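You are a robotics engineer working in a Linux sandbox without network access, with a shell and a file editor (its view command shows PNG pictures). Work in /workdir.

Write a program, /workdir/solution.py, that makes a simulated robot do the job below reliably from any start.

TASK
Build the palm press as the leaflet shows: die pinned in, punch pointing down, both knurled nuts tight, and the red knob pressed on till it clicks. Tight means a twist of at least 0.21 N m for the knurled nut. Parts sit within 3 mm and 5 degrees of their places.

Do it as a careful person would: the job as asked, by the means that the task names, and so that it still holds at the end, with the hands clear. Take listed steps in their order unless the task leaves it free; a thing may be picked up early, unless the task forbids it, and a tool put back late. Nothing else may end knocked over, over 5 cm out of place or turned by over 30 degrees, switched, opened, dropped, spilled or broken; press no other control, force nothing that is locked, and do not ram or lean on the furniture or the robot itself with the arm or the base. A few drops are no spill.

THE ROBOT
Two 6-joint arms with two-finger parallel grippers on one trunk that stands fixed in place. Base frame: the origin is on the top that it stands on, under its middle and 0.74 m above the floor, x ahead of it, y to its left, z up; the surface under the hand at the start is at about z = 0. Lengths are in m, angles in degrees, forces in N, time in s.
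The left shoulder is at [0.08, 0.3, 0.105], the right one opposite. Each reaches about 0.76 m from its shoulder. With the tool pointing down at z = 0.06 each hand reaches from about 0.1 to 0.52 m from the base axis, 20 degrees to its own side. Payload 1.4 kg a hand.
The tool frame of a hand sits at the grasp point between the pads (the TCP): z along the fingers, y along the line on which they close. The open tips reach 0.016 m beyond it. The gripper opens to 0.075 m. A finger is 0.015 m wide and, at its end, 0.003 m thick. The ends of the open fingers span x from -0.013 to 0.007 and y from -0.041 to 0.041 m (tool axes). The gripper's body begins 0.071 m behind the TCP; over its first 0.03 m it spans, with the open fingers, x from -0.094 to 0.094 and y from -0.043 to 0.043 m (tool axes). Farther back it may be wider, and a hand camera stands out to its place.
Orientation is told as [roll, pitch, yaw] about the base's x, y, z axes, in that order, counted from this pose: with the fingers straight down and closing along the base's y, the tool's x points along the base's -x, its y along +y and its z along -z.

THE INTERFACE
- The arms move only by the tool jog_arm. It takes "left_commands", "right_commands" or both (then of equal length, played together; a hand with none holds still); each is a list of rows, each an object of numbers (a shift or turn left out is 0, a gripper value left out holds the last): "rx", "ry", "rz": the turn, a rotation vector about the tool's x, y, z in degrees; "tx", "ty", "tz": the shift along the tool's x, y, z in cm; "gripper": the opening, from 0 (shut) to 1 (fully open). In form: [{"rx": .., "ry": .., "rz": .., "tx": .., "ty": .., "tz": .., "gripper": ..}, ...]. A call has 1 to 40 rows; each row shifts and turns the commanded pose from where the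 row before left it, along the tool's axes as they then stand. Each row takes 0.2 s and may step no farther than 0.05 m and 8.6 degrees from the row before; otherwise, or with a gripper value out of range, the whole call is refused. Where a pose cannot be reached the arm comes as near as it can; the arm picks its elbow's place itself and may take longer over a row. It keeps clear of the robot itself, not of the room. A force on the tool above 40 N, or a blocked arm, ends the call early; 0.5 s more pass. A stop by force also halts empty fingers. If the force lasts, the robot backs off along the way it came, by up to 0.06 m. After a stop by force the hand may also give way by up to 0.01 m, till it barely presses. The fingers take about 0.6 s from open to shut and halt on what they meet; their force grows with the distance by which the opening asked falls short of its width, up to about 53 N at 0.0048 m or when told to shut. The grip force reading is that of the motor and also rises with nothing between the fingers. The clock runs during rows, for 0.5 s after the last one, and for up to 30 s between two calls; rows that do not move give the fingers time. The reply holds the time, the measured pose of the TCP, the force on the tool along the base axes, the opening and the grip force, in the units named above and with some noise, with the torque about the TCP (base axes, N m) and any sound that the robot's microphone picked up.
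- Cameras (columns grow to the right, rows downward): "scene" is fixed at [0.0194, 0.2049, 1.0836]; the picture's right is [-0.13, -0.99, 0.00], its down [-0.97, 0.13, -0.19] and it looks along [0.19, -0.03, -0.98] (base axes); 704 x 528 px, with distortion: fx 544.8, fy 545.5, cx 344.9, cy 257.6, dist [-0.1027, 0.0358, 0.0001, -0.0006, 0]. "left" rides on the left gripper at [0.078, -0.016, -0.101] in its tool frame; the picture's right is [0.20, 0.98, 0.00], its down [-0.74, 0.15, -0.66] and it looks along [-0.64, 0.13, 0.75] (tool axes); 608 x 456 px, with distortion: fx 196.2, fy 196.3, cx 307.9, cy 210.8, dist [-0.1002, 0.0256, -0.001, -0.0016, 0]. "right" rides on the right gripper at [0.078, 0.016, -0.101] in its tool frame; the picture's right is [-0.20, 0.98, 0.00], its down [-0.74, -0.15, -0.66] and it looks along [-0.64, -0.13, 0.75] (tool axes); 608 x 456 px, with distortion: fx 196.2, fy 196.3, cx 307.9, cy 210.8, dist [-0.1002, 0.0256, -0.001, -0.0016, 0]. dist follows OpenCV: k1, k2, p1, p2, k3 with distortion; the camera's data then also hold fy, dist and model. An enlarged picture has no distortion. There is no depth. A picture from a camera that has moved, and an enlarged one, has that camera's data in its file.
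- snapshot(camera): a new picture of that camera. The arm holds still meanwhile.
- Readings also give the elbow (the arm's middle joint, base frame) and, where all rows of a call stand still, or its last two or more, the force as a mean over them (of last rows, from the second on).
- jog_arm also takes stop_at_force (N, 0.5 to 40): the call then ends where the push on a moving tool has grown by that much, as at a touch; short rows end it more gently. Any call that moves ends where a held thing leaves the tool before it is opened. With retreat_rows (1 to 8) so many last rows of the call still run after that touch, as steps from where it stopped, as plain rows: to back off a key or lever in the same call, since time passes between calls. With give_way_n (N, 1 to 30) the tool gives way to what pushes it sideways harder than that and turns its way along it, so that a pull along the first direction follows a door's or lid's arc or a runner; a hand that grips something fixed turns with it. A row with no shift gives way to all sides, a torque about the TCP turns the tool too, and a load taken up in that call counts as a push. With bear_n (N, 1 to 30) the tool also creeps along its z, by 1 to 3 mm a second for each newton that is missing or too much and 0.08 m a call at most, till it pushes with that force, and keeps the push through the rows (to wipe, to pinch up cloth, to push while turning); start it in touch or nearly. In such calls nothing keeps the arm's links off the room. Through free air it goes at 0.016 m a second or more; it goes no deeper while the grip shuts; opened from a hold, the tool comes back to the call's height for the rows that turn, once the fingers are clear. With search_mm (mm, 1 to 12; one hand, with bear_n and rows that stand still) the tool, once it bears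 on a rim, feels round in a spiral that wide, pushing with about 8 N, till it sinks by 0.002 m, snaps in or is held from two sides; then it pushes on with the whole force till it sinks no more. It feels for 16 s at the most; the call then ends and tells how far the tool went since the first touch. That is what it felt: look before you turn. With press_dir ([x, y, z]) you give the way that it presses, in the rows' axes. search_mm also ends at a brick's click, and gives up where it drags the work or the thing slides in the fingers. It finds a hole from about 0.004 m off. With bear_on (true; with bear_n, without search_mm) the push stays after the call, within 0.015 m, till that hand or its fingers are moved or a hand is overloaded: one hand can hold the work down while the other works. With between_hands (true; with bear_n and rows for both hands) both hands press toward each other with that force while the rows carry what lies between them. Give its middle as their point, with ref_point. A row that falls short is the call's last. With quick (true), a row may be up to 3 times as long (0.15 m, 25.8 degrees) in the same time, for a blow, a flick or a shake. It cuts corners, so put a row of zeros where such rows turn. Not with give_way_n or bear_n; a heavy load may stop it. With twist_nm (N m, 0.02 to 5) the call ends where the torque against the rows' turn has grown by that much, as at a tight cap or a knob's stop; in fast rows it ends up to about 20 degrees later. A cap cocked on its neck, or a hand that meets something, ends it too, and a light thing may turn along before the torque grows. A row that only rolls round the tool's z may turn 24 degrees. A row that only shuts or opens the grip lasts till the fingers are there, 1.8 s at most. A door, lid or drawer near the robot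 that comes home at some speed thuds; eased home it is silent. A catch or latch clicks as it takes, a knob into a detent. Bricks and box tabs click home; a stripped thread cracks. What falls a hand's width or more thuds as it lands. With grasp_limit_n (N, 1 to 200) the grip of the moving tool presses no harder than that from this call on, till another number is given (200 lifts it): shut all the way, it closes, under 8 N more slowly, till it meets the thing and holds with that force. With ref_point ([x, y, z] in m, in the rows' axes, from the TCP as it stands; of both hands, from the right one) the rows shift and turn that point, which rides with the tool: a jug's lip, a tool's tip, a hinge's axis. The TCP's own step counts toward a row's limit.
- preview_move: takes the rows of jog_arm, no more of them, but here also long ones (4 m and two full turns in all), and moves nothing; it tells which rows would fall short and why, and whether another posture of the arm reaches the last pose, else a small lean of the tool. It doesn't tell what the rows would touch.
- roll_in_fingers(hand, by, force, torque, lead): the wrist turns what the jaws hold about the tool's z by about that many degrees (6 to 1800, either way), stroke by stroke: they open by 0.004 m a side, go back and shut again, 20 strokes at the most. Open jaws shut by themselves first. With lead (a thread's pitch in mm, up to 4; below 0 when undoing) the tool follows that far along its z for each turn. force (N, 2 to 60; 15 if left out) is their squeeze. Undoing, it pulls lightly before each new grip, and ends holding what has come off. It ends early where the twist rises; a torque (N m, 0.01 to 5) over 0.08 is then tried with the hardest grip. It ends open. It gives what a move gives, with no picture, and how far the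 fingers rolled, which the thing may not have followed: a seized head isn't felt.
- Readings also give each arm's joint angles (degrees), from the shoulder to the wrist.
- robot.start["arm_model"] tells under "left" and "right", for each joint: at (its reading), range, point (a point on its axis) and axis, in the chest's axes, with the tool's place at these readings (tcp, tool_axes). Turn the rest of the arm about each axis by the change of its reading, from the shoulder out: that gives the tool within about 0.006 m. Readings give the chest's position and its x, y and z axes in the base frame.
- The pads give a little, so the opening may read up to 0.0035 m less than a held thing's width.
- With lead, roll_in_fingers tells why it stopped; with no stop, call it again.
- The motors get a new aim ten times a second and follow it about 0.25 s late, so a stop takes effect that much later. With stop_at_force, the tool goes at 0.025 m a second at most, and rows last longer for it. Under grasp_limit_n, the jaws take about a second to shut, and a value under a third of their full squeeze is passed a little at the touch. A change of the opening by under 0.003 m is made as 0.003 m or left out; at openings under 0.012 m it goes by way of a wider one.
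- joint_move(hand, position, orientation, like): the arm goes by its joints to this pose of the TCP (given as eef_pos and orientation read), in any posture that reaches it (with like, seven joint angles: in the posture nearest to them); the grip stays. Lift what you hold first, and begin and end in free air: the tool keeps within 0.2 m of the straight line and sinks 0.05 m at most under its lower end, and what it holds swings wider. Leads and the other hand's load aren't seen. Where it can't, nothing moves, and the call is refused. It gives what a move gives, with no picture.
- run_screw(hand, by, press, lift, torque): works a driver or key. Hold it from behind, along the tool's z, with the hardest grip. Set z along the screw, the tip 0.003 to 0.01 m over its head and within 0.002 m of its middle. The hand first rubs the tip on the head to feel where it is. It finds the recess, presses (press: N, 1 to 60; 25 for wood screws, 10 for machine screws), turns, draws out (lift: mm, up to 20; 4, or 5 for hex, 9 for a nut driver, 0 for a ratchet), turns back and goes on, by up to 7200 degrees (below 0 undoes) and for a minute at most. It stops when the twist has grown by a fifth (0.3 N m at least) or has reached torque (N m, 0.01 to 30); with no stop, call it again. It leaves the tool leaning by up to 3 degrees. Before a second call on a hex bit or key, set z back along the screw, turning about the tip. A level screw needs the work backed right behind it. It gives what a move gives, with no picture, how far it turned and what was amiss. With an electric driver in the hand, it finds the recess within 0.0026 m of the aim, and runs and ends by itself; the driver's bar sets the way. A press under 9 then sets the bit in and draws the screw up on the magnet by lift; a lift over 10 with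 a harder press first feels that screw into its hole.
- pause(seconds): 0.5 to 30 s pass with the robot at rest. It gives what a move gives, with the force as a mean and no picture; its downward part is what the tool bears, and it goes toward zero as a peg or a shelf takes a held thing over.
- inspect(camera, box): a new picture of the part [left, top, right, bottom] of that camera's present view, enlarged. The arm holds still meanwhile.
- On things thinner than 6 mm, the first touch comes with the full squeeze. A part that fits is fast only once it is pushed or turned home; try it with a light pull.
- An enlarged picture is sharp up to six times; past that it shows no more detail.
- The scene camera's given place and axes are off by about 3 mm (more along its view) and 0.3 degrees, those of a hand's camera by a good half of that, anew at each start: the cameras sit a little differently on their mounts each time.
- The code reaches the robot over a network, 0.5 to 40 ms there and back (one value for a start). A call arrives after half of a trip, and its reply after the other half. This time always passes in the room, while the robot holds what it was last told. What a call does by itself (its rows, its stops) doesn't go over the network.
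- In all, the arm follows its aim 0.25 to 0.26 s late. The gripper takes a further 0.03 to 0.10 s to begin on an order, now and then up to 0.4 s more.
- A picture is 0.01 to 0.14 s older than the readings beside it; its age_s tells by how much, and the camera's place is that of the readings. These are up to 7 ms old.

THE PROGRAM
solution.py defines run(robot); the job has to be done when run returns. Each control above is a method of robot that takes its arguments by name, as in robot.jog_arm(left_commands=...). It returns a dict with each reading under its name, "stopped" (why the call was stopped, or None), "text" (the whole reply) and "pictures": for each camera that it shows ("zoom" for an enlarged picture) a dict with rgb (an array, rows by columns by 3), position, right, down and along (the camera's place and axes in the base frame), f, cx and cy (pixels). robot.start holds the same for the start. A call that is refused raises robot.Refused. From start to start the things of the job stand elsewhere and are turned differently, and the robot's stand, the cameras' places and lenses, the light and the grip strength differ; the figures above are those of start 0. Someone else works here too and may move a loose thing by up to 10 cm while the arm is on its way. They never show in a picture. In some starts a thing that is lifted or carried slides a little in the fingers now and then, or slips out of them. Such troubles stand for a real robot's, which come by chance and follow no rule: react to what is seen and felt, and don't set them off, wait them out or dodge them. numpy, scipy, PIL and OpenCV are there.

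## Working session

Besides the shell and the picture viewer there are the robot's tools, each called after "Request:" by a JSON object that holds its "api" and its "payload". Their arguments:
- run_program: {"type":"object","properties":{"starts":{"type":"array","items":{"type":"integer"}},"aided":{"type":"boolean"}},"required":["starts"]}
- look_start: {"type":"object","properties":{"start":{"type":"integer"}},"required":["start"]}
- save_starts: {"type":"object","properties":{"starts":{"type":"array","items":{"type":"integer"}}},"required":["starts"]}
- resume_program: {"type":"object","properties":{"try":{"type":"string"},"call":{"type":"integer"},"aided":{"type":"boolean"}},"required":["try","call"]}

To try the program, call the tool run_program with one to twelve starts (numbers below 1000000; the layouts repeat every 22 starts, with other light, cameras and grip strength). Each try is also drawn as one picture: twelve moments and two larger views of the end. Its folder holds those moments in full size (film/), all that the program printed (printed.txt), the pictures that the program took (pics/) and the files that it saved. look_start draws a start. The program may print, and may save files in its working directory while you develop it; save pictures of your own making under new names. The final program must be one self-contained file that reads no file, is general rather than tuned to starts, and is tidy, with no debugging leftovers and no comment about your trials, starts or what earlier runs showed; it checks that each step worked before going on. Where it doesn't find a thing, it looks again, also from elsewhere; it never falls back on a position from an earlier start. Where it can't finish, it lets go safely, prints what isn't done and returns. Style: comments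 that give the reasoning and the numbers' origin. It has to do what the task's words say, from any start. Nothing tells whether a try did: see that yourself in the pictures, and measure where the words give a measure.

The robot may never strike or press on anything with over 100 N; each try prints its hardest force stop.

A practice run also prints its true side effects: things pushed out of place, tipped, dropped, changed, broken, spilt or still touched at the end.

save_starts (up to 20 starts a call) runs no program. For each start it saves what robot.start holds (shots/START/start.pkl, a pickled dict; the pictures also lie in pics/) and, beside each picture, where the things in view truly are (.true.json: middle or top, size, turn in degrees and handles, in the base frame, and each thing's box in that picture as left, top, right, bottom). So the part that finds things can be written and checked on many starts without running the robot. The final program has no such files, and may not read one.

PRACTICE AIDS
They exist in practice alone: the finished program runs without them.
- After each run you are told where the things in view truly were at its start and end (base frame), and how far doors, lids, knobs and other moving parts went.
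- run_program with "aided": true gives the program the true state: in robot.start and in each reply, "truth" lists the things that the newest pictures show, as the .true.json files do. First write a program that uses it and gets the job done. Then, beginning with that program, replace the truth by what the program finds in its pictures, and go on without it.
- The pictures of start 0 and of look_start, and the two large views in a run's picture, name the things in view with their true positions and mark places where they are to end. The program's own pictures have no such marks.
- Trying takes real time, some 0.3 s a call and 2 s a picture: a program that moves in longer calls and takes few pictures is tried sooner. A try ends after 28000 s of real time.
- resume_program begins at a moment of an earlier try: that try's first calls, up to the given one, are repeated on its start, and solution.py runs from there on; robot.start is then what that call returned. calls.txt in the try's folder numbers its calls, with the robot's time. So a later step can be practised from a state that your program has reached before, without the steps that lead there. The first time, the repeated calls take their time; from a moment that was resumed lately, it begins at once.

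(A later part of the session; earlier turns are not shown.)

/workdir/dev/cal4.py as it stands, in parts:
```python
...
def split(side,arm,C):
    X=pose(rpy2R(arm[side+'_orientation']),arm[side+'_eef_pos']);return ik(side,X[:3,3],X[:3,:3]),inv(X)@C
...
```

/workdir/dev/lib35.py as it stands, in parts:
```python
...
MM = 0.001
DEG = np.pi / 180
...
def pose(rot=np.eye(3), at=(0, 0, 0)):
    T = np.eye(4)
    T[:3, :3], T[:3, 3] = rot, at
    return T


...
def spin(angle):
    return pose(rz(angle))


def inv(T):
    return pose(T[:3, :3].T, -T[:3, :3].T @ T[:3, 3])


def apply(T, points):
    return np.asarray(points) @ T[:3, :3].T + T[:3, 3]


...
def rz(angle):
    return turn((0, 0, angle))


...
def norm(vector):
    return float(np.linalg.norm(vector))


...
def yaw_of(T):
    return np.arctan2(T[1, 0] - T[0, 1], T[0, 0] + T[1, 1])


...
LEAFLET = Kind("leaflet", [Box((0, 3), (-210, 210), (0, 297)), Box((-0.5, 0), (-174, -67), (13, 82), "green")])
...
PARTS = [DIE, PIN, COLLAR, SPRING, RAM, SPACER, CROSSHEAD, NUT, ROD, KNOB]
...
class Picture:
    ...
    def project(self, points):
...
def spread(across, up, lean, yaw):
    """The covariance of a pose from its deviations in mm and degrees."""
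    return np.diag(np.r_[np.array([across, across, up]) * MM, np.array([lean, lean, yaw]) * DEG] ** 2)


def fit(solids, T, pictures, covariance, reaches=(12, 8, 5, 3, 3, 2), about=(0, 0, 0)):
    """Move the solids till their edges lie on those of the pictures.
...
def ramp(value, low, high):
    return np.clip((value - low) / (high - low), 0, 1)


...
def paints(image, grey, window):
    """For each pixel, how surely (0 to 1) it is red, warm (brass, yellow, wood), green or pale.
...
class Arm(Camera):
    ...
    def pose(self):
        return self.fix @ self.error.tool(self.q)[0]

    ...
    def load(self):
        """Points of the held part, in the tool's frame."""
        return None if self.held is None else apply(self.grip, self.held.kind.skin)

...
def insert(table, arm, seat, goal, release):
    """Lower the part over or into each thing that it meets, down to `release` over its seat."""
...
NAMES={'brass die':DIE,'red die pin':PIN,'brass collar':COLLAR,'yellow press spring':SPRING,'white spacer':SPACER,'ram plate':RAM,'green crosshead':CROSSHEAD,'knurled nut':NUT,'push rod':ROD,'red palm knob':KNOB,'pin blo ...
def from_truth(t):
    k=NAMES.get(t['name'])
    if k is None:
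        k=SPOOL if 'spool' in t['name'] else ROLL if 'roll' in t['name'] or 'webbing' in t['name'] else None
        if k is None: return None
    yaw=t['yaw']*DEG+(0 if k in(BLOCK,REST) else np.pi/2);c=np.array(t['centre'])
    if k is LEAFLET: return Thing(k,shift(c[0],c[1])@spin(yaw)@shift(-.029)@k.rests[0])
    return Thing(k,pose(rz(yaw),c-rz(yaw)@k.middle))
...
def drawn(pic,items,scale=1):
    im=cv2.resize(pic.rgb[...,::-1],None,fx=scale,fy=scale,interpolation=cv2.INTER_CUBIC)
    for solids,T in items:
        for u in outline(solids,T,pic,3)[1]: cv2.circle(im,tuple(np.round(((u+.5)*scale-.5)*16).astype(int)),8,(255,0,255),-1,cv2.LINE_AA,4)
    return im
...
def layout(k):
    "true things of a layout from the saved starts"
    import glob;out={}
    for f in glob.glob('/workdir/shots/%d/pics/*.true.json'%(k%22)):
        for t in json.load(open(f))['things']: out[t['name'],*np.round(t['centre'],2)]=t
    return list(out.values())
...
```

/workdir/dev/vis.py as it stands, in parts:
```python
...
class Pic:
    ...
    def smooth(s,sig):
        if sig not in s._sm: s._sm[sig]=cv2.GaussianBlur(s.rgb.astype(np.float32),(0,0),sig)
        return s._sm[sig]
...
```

```bash
cd /workdir/dev; cat > o_leaf2.py <<'EOF'
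from lib35 import *
import glob
ims=[]
for f in sorted(glob.glob('leaf/035*.pkl')):
    got,tr=pickle.load(open(f,'rb'))
    th={t['name']:from_truth(t) for t in tr}
    rel=inv(th['press base'].T)@th['leaflet'].T
    print(f[5:],'leaflet rel base', np.round((th['leaflet'].middle-th['press base'].T[:3,3])*1000), 'abs',np.round(th['leaflet'].middle*1000),'yaw',[t['yaw'] for t in tr if t['name']=='leaflet'])
    for p,B in got:
        T=pose(at=(B[:3,3]-th['press base'].T[:3,3])*[1,1,0])@th['leaflet'].T
        ims.append(cv2.resize(drawn(p,[(LEAFLET.solids,T)])[::-1,::-1],None,fx=.5,fy=.5,interpolation=cv2.INTER_AREA))
cv2.imwrite('/workdir/view/a.png',np.vstack([np.hstack(ims[k:k+6]) for k in range(0,24,6)]))
EOF
python3 o_leaf2.py; python3 - <<'EOF'
import sys; sys.path.insert(0,'/workdir/dev')
from lib35 import *
for k in range(22):
    tr=layout(k); l=[t for t in tr if t['name']=='leaflet']; b=[t for t in tr if t['name']=='press base']
    far=max((t['centre'][0],t['name']) for t in tr if t['name'] in NAMES and NAMES[t['name']] in PARTS)
    print(k,l and (l[0]['centre'],l[0]['yaw']),b[0]['centre'][:2],far)
EOF
```

```text
0 [] [0.285, 0.08] (0.494, 'yellow press spring')Traceback (most recent call last):
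  File "/workdir/dev/o_leaf2.py", line 7, in <module>
    rel=inv(th['press base'].T)@th['leaflet'].T
                                ~~^^^^^^^^^^^
KeyError: 'leaflet'
Traceback (most recent call last):
  File "<stdin>", line 6, in <module>
IndexError: list index out of range
```

View /workdir/view/a.png

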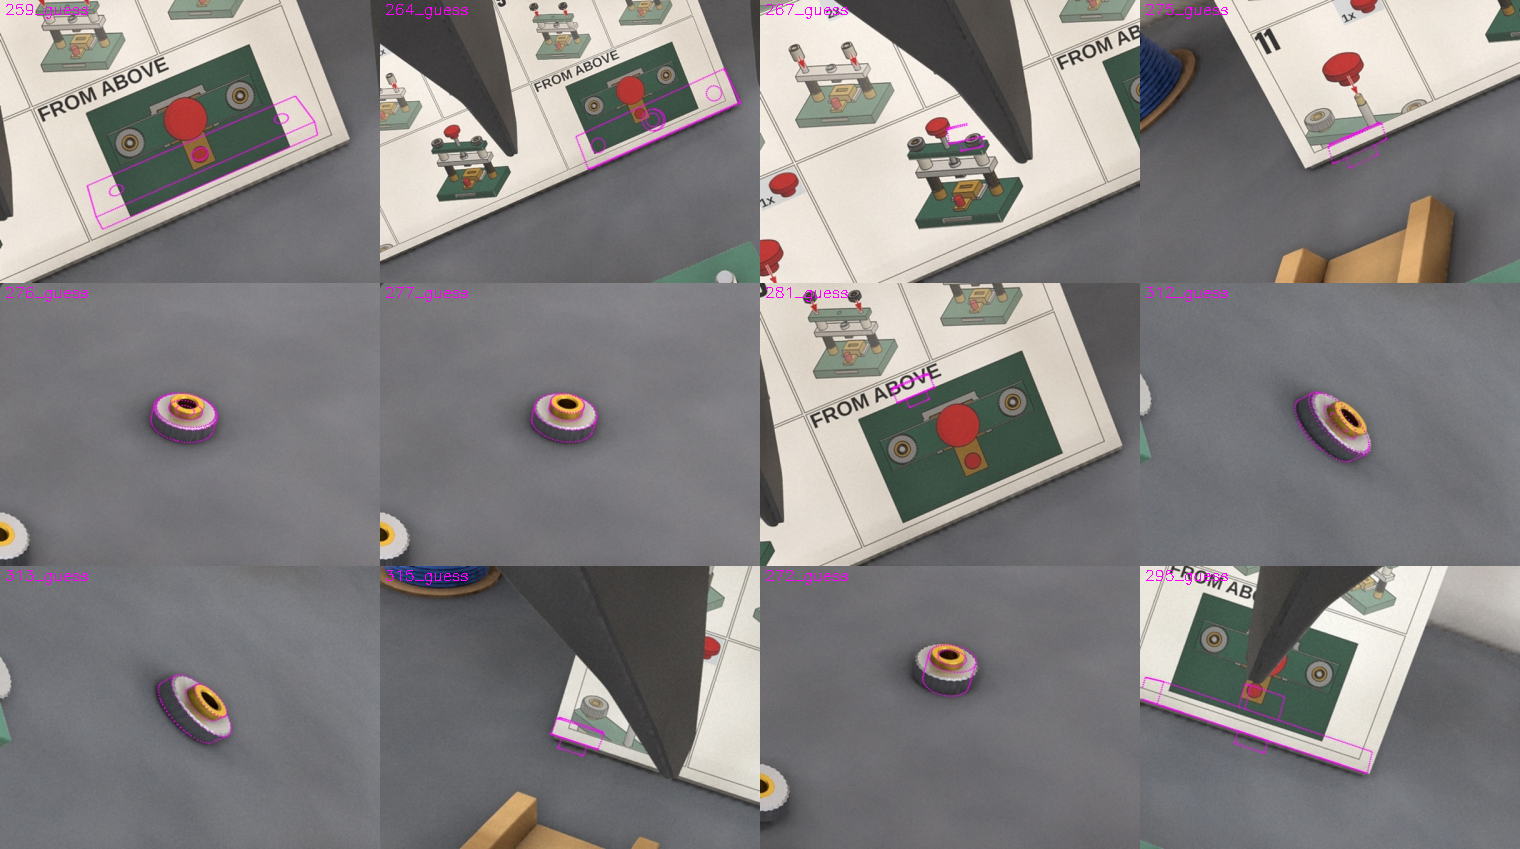

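```bash
cd /workdir/dev; cat > o_leaf2.py <<'EOF'
from lib35 import *
import glob
ims=[]
for f in sorted(glob.glob('leaf/035*.pkl')):
    got,tr=pickle.load(open(f,'rb'))
    print(f[5:],[(t['centre'],t['yaw']) for t in tr if t['name']=='leaflet'])
    for p,B in got:
        ims.append(cv2.resize(p.rgb[::-1,::-1,::-1],None,fx=.5,fy=.5,interpolation=cv2.INTER_AREA))
cv2.imwrite('/workdir/view/a.png',np.vstack([np.hstack(ims[k:k+6]) for k in range(0,24,6)]))
EOF
python3 o_leaf2.py
```

```text
035_start110.pkl []
035_start111.pkl []
035_start112.pkl []
035_start113.pkl []
035_start114.pkl [([0.572, -0.166, 0.133], -91.0)]
035_start115.pkl []
035_start118.pkl [([0.556, 0.157, 0.133], -89.0)]
035_start119.pkl []
035_start120.pkl []
035_start121.pkl []
035_start123.pkl []
035_start124.pkl []
```

View /workdir/view/a.png

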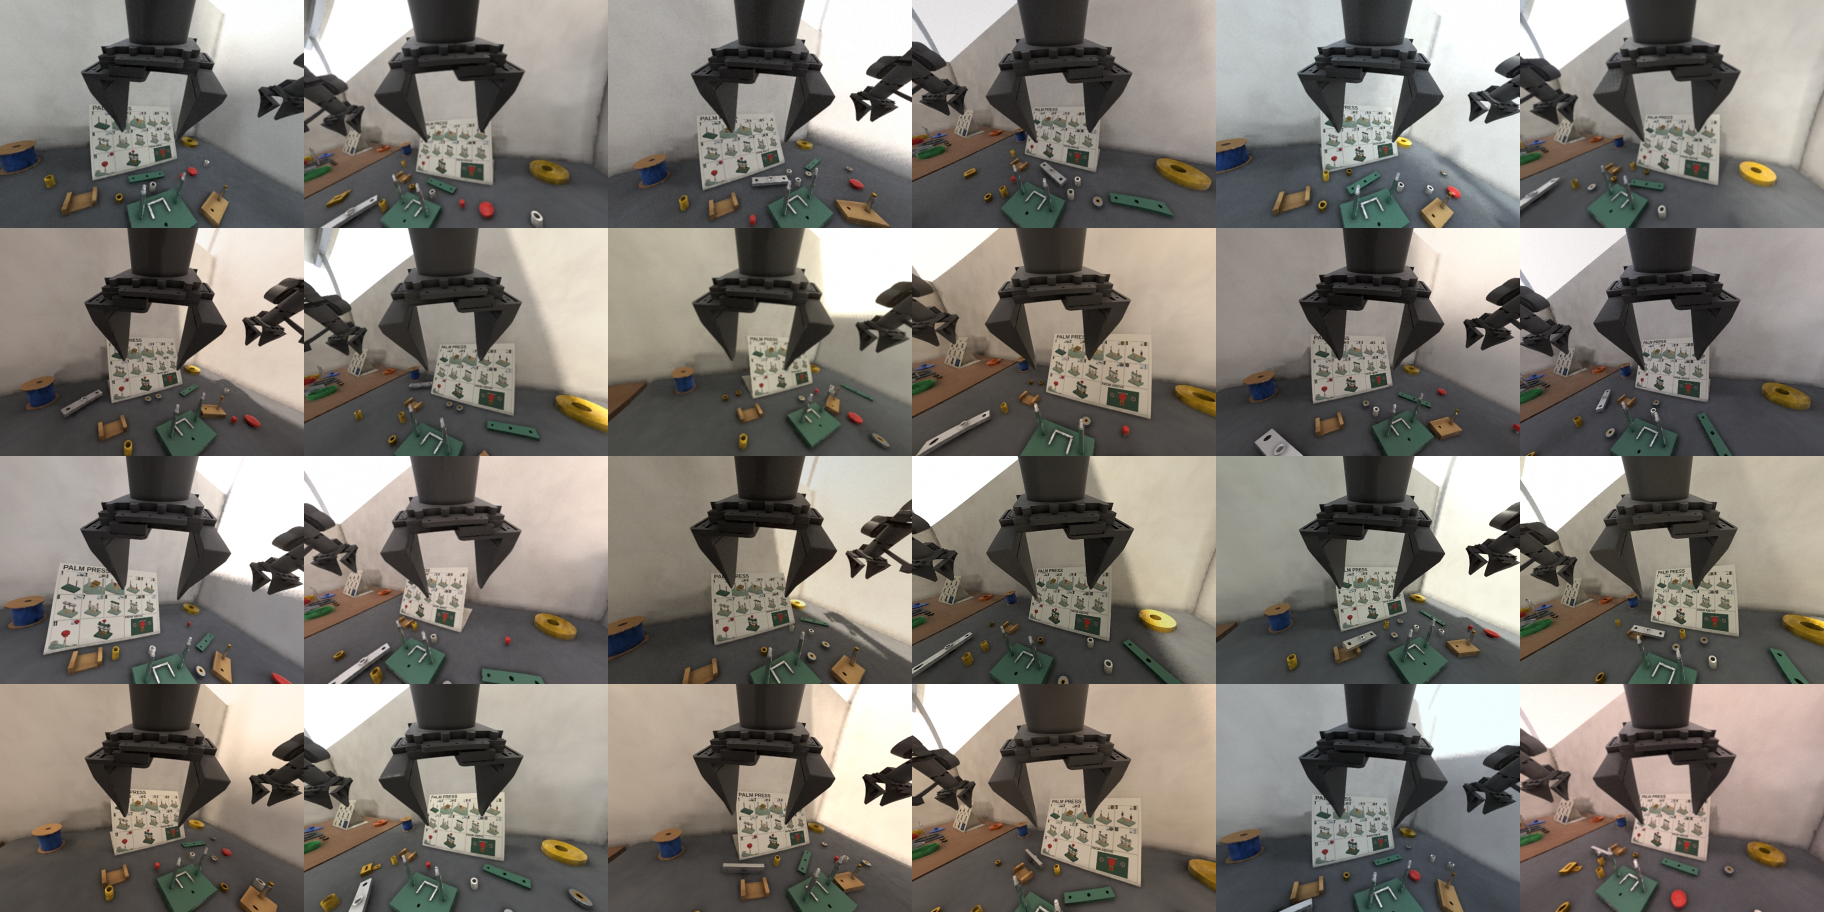

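```bash
cd /workdir/dev; cat > o_leaf3.py <<'EOF'
from lib35 import *
import glob
def find(pictures):
    rest = LEAFLET.rests[0]
    paper = np.array([(0, y, z) for y in range(-200, 201, 50) for z in (6, 95, 140)])
    panel = np.array([(0, y, z) for y in (-168, -140, -100, -73) for z in (19, 48, 76)])
    around = np.array([(0, y, -14) for y in range(-200, 201, 50)] + [(0, y, z) for y in (222, -222) for z in (10, 30)])
    places = np.mgrid[0.4:0.66:0.008, -0.4:0.4:0.01, 0:1].reshape(3, -1).T
    yaws = np.arange(-30, 31, 3) * DEG
    merit = np.zeros((len(yaws), len(places)))
    for picture in pictures:
        bright = ramp(picture.smooth.sum(2) / picture.grey.sum(), 1.1, 1.5)
        green = paints(picture.smooth, picture.grey, 40)["green"]
        for k, yaw in enumerate(yaws):
            for points, image in ((paper, bright), (panel, (green + 1 - bright) / 2), (around, 1 - bright)):
                pixels = picture.project(apply(spin(yaw) @ rest, points * MM) + places[:, None])
                merit[k] += cv2.remap(image, np.float32(pixels), None, cv2.INTER_LINEAR, borderValue=0.3).mean(1) / 3 / len(pictures)
    k, n = np.unravel_index(merit.argmax(), merit.shape)
    far = np.linalg.norm(places - places[n], axis=1) > 0.06
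    T=pose(rz(yaws[k]), places[n]) @ rest
    T2,ag,_ = fit(LEAFLET.solids, T, pictures, spread(6, 0.5, 0.5, 2), (6, 4, 3, 2), LEAFLET.middle)
    return merit.max(), merit[:, far].max(), T, T2, ag
for f in sorted(glob.glob('leaf/*.pkl')):
    got,tr=pickle.load(open(f,'rb'))
    if len(got)<2: continue
    for p,B in got: p.smooth=cv2.GaussianBlur(p.rgb.astype(np.float32),(0,0),1.0)
    t0=time.time();m,m2,T,T2,ag=find([p for p,B in got])
    print(f[5:-4],int(f[5:-4].split('start')[1])%22,'%.2f %.2f'%(m,m2),np.round(apply(T,LEAFLET.middle)[:2]*1000),round(yaw_of(T)/DEG),np.round((apply(T2,LEAFLET.middle)-got[0][1][:3,3])[:2]*1000),round(yaw_of(T2)/DEG),'ag %.2f'%ag,'%.1fs'%(time.time()-t0))
EOF
python3 o_leaf3.py | sort -k2,2n
```

```text
035_start110 0 0.80 0.70 [552.  60.] 3 [273. -23.] 3 ag 0.58 0.4s
030_start45 1 0.79 0.69 [584.  50.] 0 [292.  64.] 3 ag 0.70 0.5s
033_start45 1 0.79 0.68 [584.  50.] 3 [292.  65.] 3 ag 0.71 0.5s
035_start111 1 0.82 0.69 [584.  40.] 0 [293.  60.] 2 ag 0.68 0.4s
035_start112 2 0.83 0.69 [560. -20.] 0 [285. -92.] 1 ag 0.70 0.4s
035_start113 3 0.83 0.70 [584. -40.] 0 [303. -19.] -1 ag 0.69 0.5s
030_start70 4 0.87 0.70 [ 536. -170.] -3 [262. -48.] -2 ag 0.59 0.5s
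035_start114 4 0.88 0.71 [ 528. -170.] 0 [261. -48.] -2 ag 0.56 0.4s
033_start71 5 0.83 0.71 [576.  30.] 0 [302.  47.] 0 ag 0.69 0.6s
035_start115 5 0.82 0.68 [576.  20.] -3 [303.  43.] -1 ag 0.70 0.4s
030_start72 6 0.87 0.71 [584.  80.] 3 [282.   0.] 3 ag 0.66 0.5s
033_start72 6 0.86 0.71 [584.  80.] 3 [283.   1.] 3 ag 0.66 0.7s
030_start73 7 0.84 0.70 [560. -70.] 3 [283. -51.] 2 ag 0.73 0.5s
033_start73 7 0.85 0.70 [560. -70.] 0 [282. -51.] 1 ag 0.73 0.4s
030_start74 8 0.84 0.70 [544. 150.] 0 [245. 123.] 2 ag 0.71 0.6s
035_start118 8 0.82 0.68 [544. 150.] 0 [245. 123.] 2 ag 0.70 0.5s
030_start75 9 0.80 0.70 [568. -10.] -6 [270. -52.] -4 ag 0.74 0.7s
035_start119 9 0.80 0.69 [568. -20.] -6 [272. -51.] -4 ag 0.69 0.4s
030_start76 10 0.84 0.70 [584. -70.] 3 [306.  -5.] 2 ag 0.56 0.4s
035_start120 10 0.83 0.71 [584. -70.] 0 [302.  -4.] 1 ag 0.67 0.4s
030_start77 11 0.82 0.69 [568. -40.] 0 [295. -14.] 1 ag 0.68 0.4s
035_start121 11 0.84 0.70 [568. -40.] 0 [294. -13.] 1 ag 0.72 0.4s
030_start79 13 0.83 0.70 [ 520. -100.] -3 [296. -25.] -2 ag 0.68 0.4s
035_start123 13 0.87 0.72 [520. -90.] -3 [296. -23.] -2 ag 0.76 0.4s
030_start80 14 0.81 0.71 [576.  10.] 0 [285. -12.] 1 ag 0.71 0.4s
035_start124 14 0.82 0.71 [576.  10.] 0 [284. -12.] 1 ag 0.74 0.4s
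033_start103 15 0.84 0.68 [568. 120.] -3 [292.  38.] -1 ag 0.73 0.4s
033_start104 16 0.82 0.69 [ 552. -120.] 0 [275. -10.] -1 ag 0.59 0.4s
030_start83 17 0.82 0.70 [544. 160.] 3 [290. 131.] 4 ag 0.66 0.4s
033_start83 17 0.82 0.70 [536. 160.] 6 [292. 131.] 5 ag 0.50 0.4s
033_start106 18 0.78 0.70 [568.  40.] 0 [297. -36.] 0 ag 0.69 0.4s
033_start107 19 0.82 0.70 [ 528. -130.] 6 [257. -13.] 5 ag 0.67 0.4s
033_start108 20 0.92 0.74 [536.  70.] -3 [298.  38.] -1 ag 0.58 0.4s
033_start109 21 0.82 0.67 [576. 120.] -3 [290.  39.] -1 ag 0.75 0.4s
```

```bash
cd /workdir/dev; grep -vE "guess|base#|lower|twist|lookout" ../runs/035_start111/log.txt | awk '$1>1170' | cut -c1-170 | sed -n 1,70p
```

```text
1276 =====plan knurled nut merit=11.58 at=[579.35 122.74  11.78] lean=49 how=('left', 0, 30, -24, 79, -16, 0) release=0.00
1276 =====relay knurled nut merit=659.32 at=[579.35 122.74  11.78] lean=49 how=('left', 0, 30, -24, 35, -144, 44) release=0.00
1279 lying#851 knurled nut merit=109.4mm ag=130.3mm moved=[-13.91  -0.42  -1.16   1.14   1.06  -0.45] at=[565.52 122.16  10.44]
1279 TROUBLE  why=the knurled nut is not where it was seen
1334 =====plan knurled nut merit=0.00 at=[633.25 -55.71  14.53] lean=90 how=None release=0.00
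1334 TROUBLE  why=no grip brings the knurled nut to its place
1347 =====plan knurled nut merit=760.51 at=[ 405.91 -340.03    8.78] lean=0 how=('right', 0, 20, 0, 20, 89, 0) release=0.00
1349 lying#937 knurled nut merit=0.49 ag=0.48 moved=[-1.4   0.93 -3.19 -0.06 -0.17  0.01] at=[ 404.49 -339.1     5.59]
1351 lying#938 knurled nut merit=0.48 ag=0.40 moved=[-0.13  1.32 -0.45 -0.01 -0.06  0.01] at=[ 404.35 -337.78    5.15]
1362 shut  gap=27.3mm force=59.20 aim=[-0.33 -0.87  1.13 -0.16  0.02 -0.11] pulled=[ 1.1  -0.71 -0.05 -0.2  -0.29  0.03]
1363 held#939 knurled nut ag=0.43 moved=[ 0.54 -0.07 -1.35  0.09 -0.24  0.  ] grip=[ 2.19 -0.08 14.49]
1364 seating  merit=906.17 release=0.00
1366 held#940 knurled nut ag=0.42 moved=[ 0.42  0.5  -0.4   0.12 -0.15 -0.  ] grip=[ 1.76 -0.17 15.07]
1370 held#943 knurled nut ag=0.43 moved=[-0.05  0.25 -0.27 -0.09  0.26  0.  ] grip=[ 1.64 -0.03 15.4 ]
1380 start  off=[-0.1  -0.12  0.34 -0.02  0.13  0.06]
1383 on stud  by=0.3mm
1384 stroke  total=96.06 tq=0.06 why=None off=[ -0.4    0.74   1.37  -0.09   0.38 -96.06]
1388 stroke  total=258.34 tq=0.07 why=None off=[  0.4   -0.75   3.13  -0.14   0.02 -96.28]
1392 stroke  total=420.60 tq=0.06 why=None off=[  0.43  -0.7    2.46   0.18  -0.05 -96.27]
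1396 stroke  total=582.61 tq=0.05 why=None off=[ -0.13   0.03   2.66   0.05   0.17 -96.01]
1400 stroke  total=744.70 tq=0.08 why=None off=[ -0.95   0.11   3.63   0.14   0.29 -96.08]
1404 stroke  total=906.98 tq=0.1 why=None off=[  0.59  -1.12   3.7    0.12  -0.41 -96.29]
1408 stroke  total=1069.17 tq=0.11 why=None off=[  2.86  -1.97   4.41   0.43  -1.16 -96.18]
1412 stroke  total=1231.06 tq=0.06 why=None off=[ -0.76  -0.     3.47   0.1   -0.29 -95.89]
1416 stroke  total=1393.09 tq=0.09 why=None off=[  2.18  -1.83   4.41   0.3   -0.94 -96.02]
1420 stroke  total=1555.02 tq=0.05 why=None off=[  3.8   -2.55   4.39   0.55  -1.24 -95.93]
1424 stroke  total=1716.89 tq=0.07 why=None off=[  1.92  -1.56   3.49  -0.12  -0.99 -95.87]
1428 stroke  total=1878.82 tq=0.05 why=None off=[  2.2   -1.99   3.89   0.01  -1.21 -95.92]
1432 stroke  total=2040.89 tq=0.06 why=None off=[  3.66  -2.66   4.13   0.47  -1.49 -96.06]
1436 stroke  total=2202.35 tq=0.07 why=None off=[  1.35  -0.57   3.69   0.19  -0.94 -95.46]
1440 stroke  total=2364.30 tq=0.08 why=None off=[  2.35  -1.84   3.64   0.22  -1.18 -95.95]
1444 stroke  total=2526.19 tq=0.07 why=None off=[  2.29  -1.89   4.14  -0.18  -1.35 -95.89]
1448 stroke  total=2687.72 tq=0.06 why=None off=[  0.56  -0.42   3.46   0.28  -0.82 -95.53]
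1452 stroke  total=2849.50 tq=0.05 why=None off=[  2.95  -1.66   4.37   0.16  -1.53 -95.77]
1456 stroke  total=3011.14 tq=0.07 why=None off=[  3.64  -2.5    4.15   0.26  -1.49 -95.63]
1460 stroke  total=3172.89 tq=0.07 why=None off=[  2.36  -1.73   3.53   0.22  -1.17 -95.75]
1464 stroke  total=3334.86 tq=0.06 why=None off=[  2.54  -1.77   4.28   0.16  -1.54 -95.97]
1467 TROUBLE  why=the nut turns without getting tight
1470 seating  merit=906.13 release=0.00
1472 held#946 knurled nut ag=0.38 moved=[-2.36 -4.23 -9.65  0.06 -0.52  0.  ] grip=[ 9.52 -0.09 22.81]
1475 held#948 knurled nut ag=0.37 moved=[ 0.06 -0.03 -0.03 -0.3  -0.25  0.  ] grip=[ 9.51 -0.11 22.85]
1480 start  off=[ 0.19 -0.03  0.25  0.15 -0.17  0.  ]
1484 on stud  by=1.4mm
1485 stroke  total=95.73 tq=0.07 why=None off=[ -0.22   0.27   2.24   0.02   0.16 -95.73]
1488 TROUBLE  why=the nut is no longer on its stud
1604 =====plan knurled nut merit=0.00 at=[ 562.22 -202.31   14.5 ] lean=90 how=None release=0.00
1604 =====relay knurled nut merit=77.96 at=[ 562.22 -202.31   14.5 ] lean=90 how=('right', 0, -30, -90, -30, -60, 90) release=0.00
1606 lying#1101 knurled nut merit=0.44 ag=183.1mm moved=[ 7.11 -5.07  0.05  0.02  0.01 -2.29] at=[ 569.69 -207.39   14.55]
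1606 TROUBLE  why=the knurled nut is not where it was seen
```

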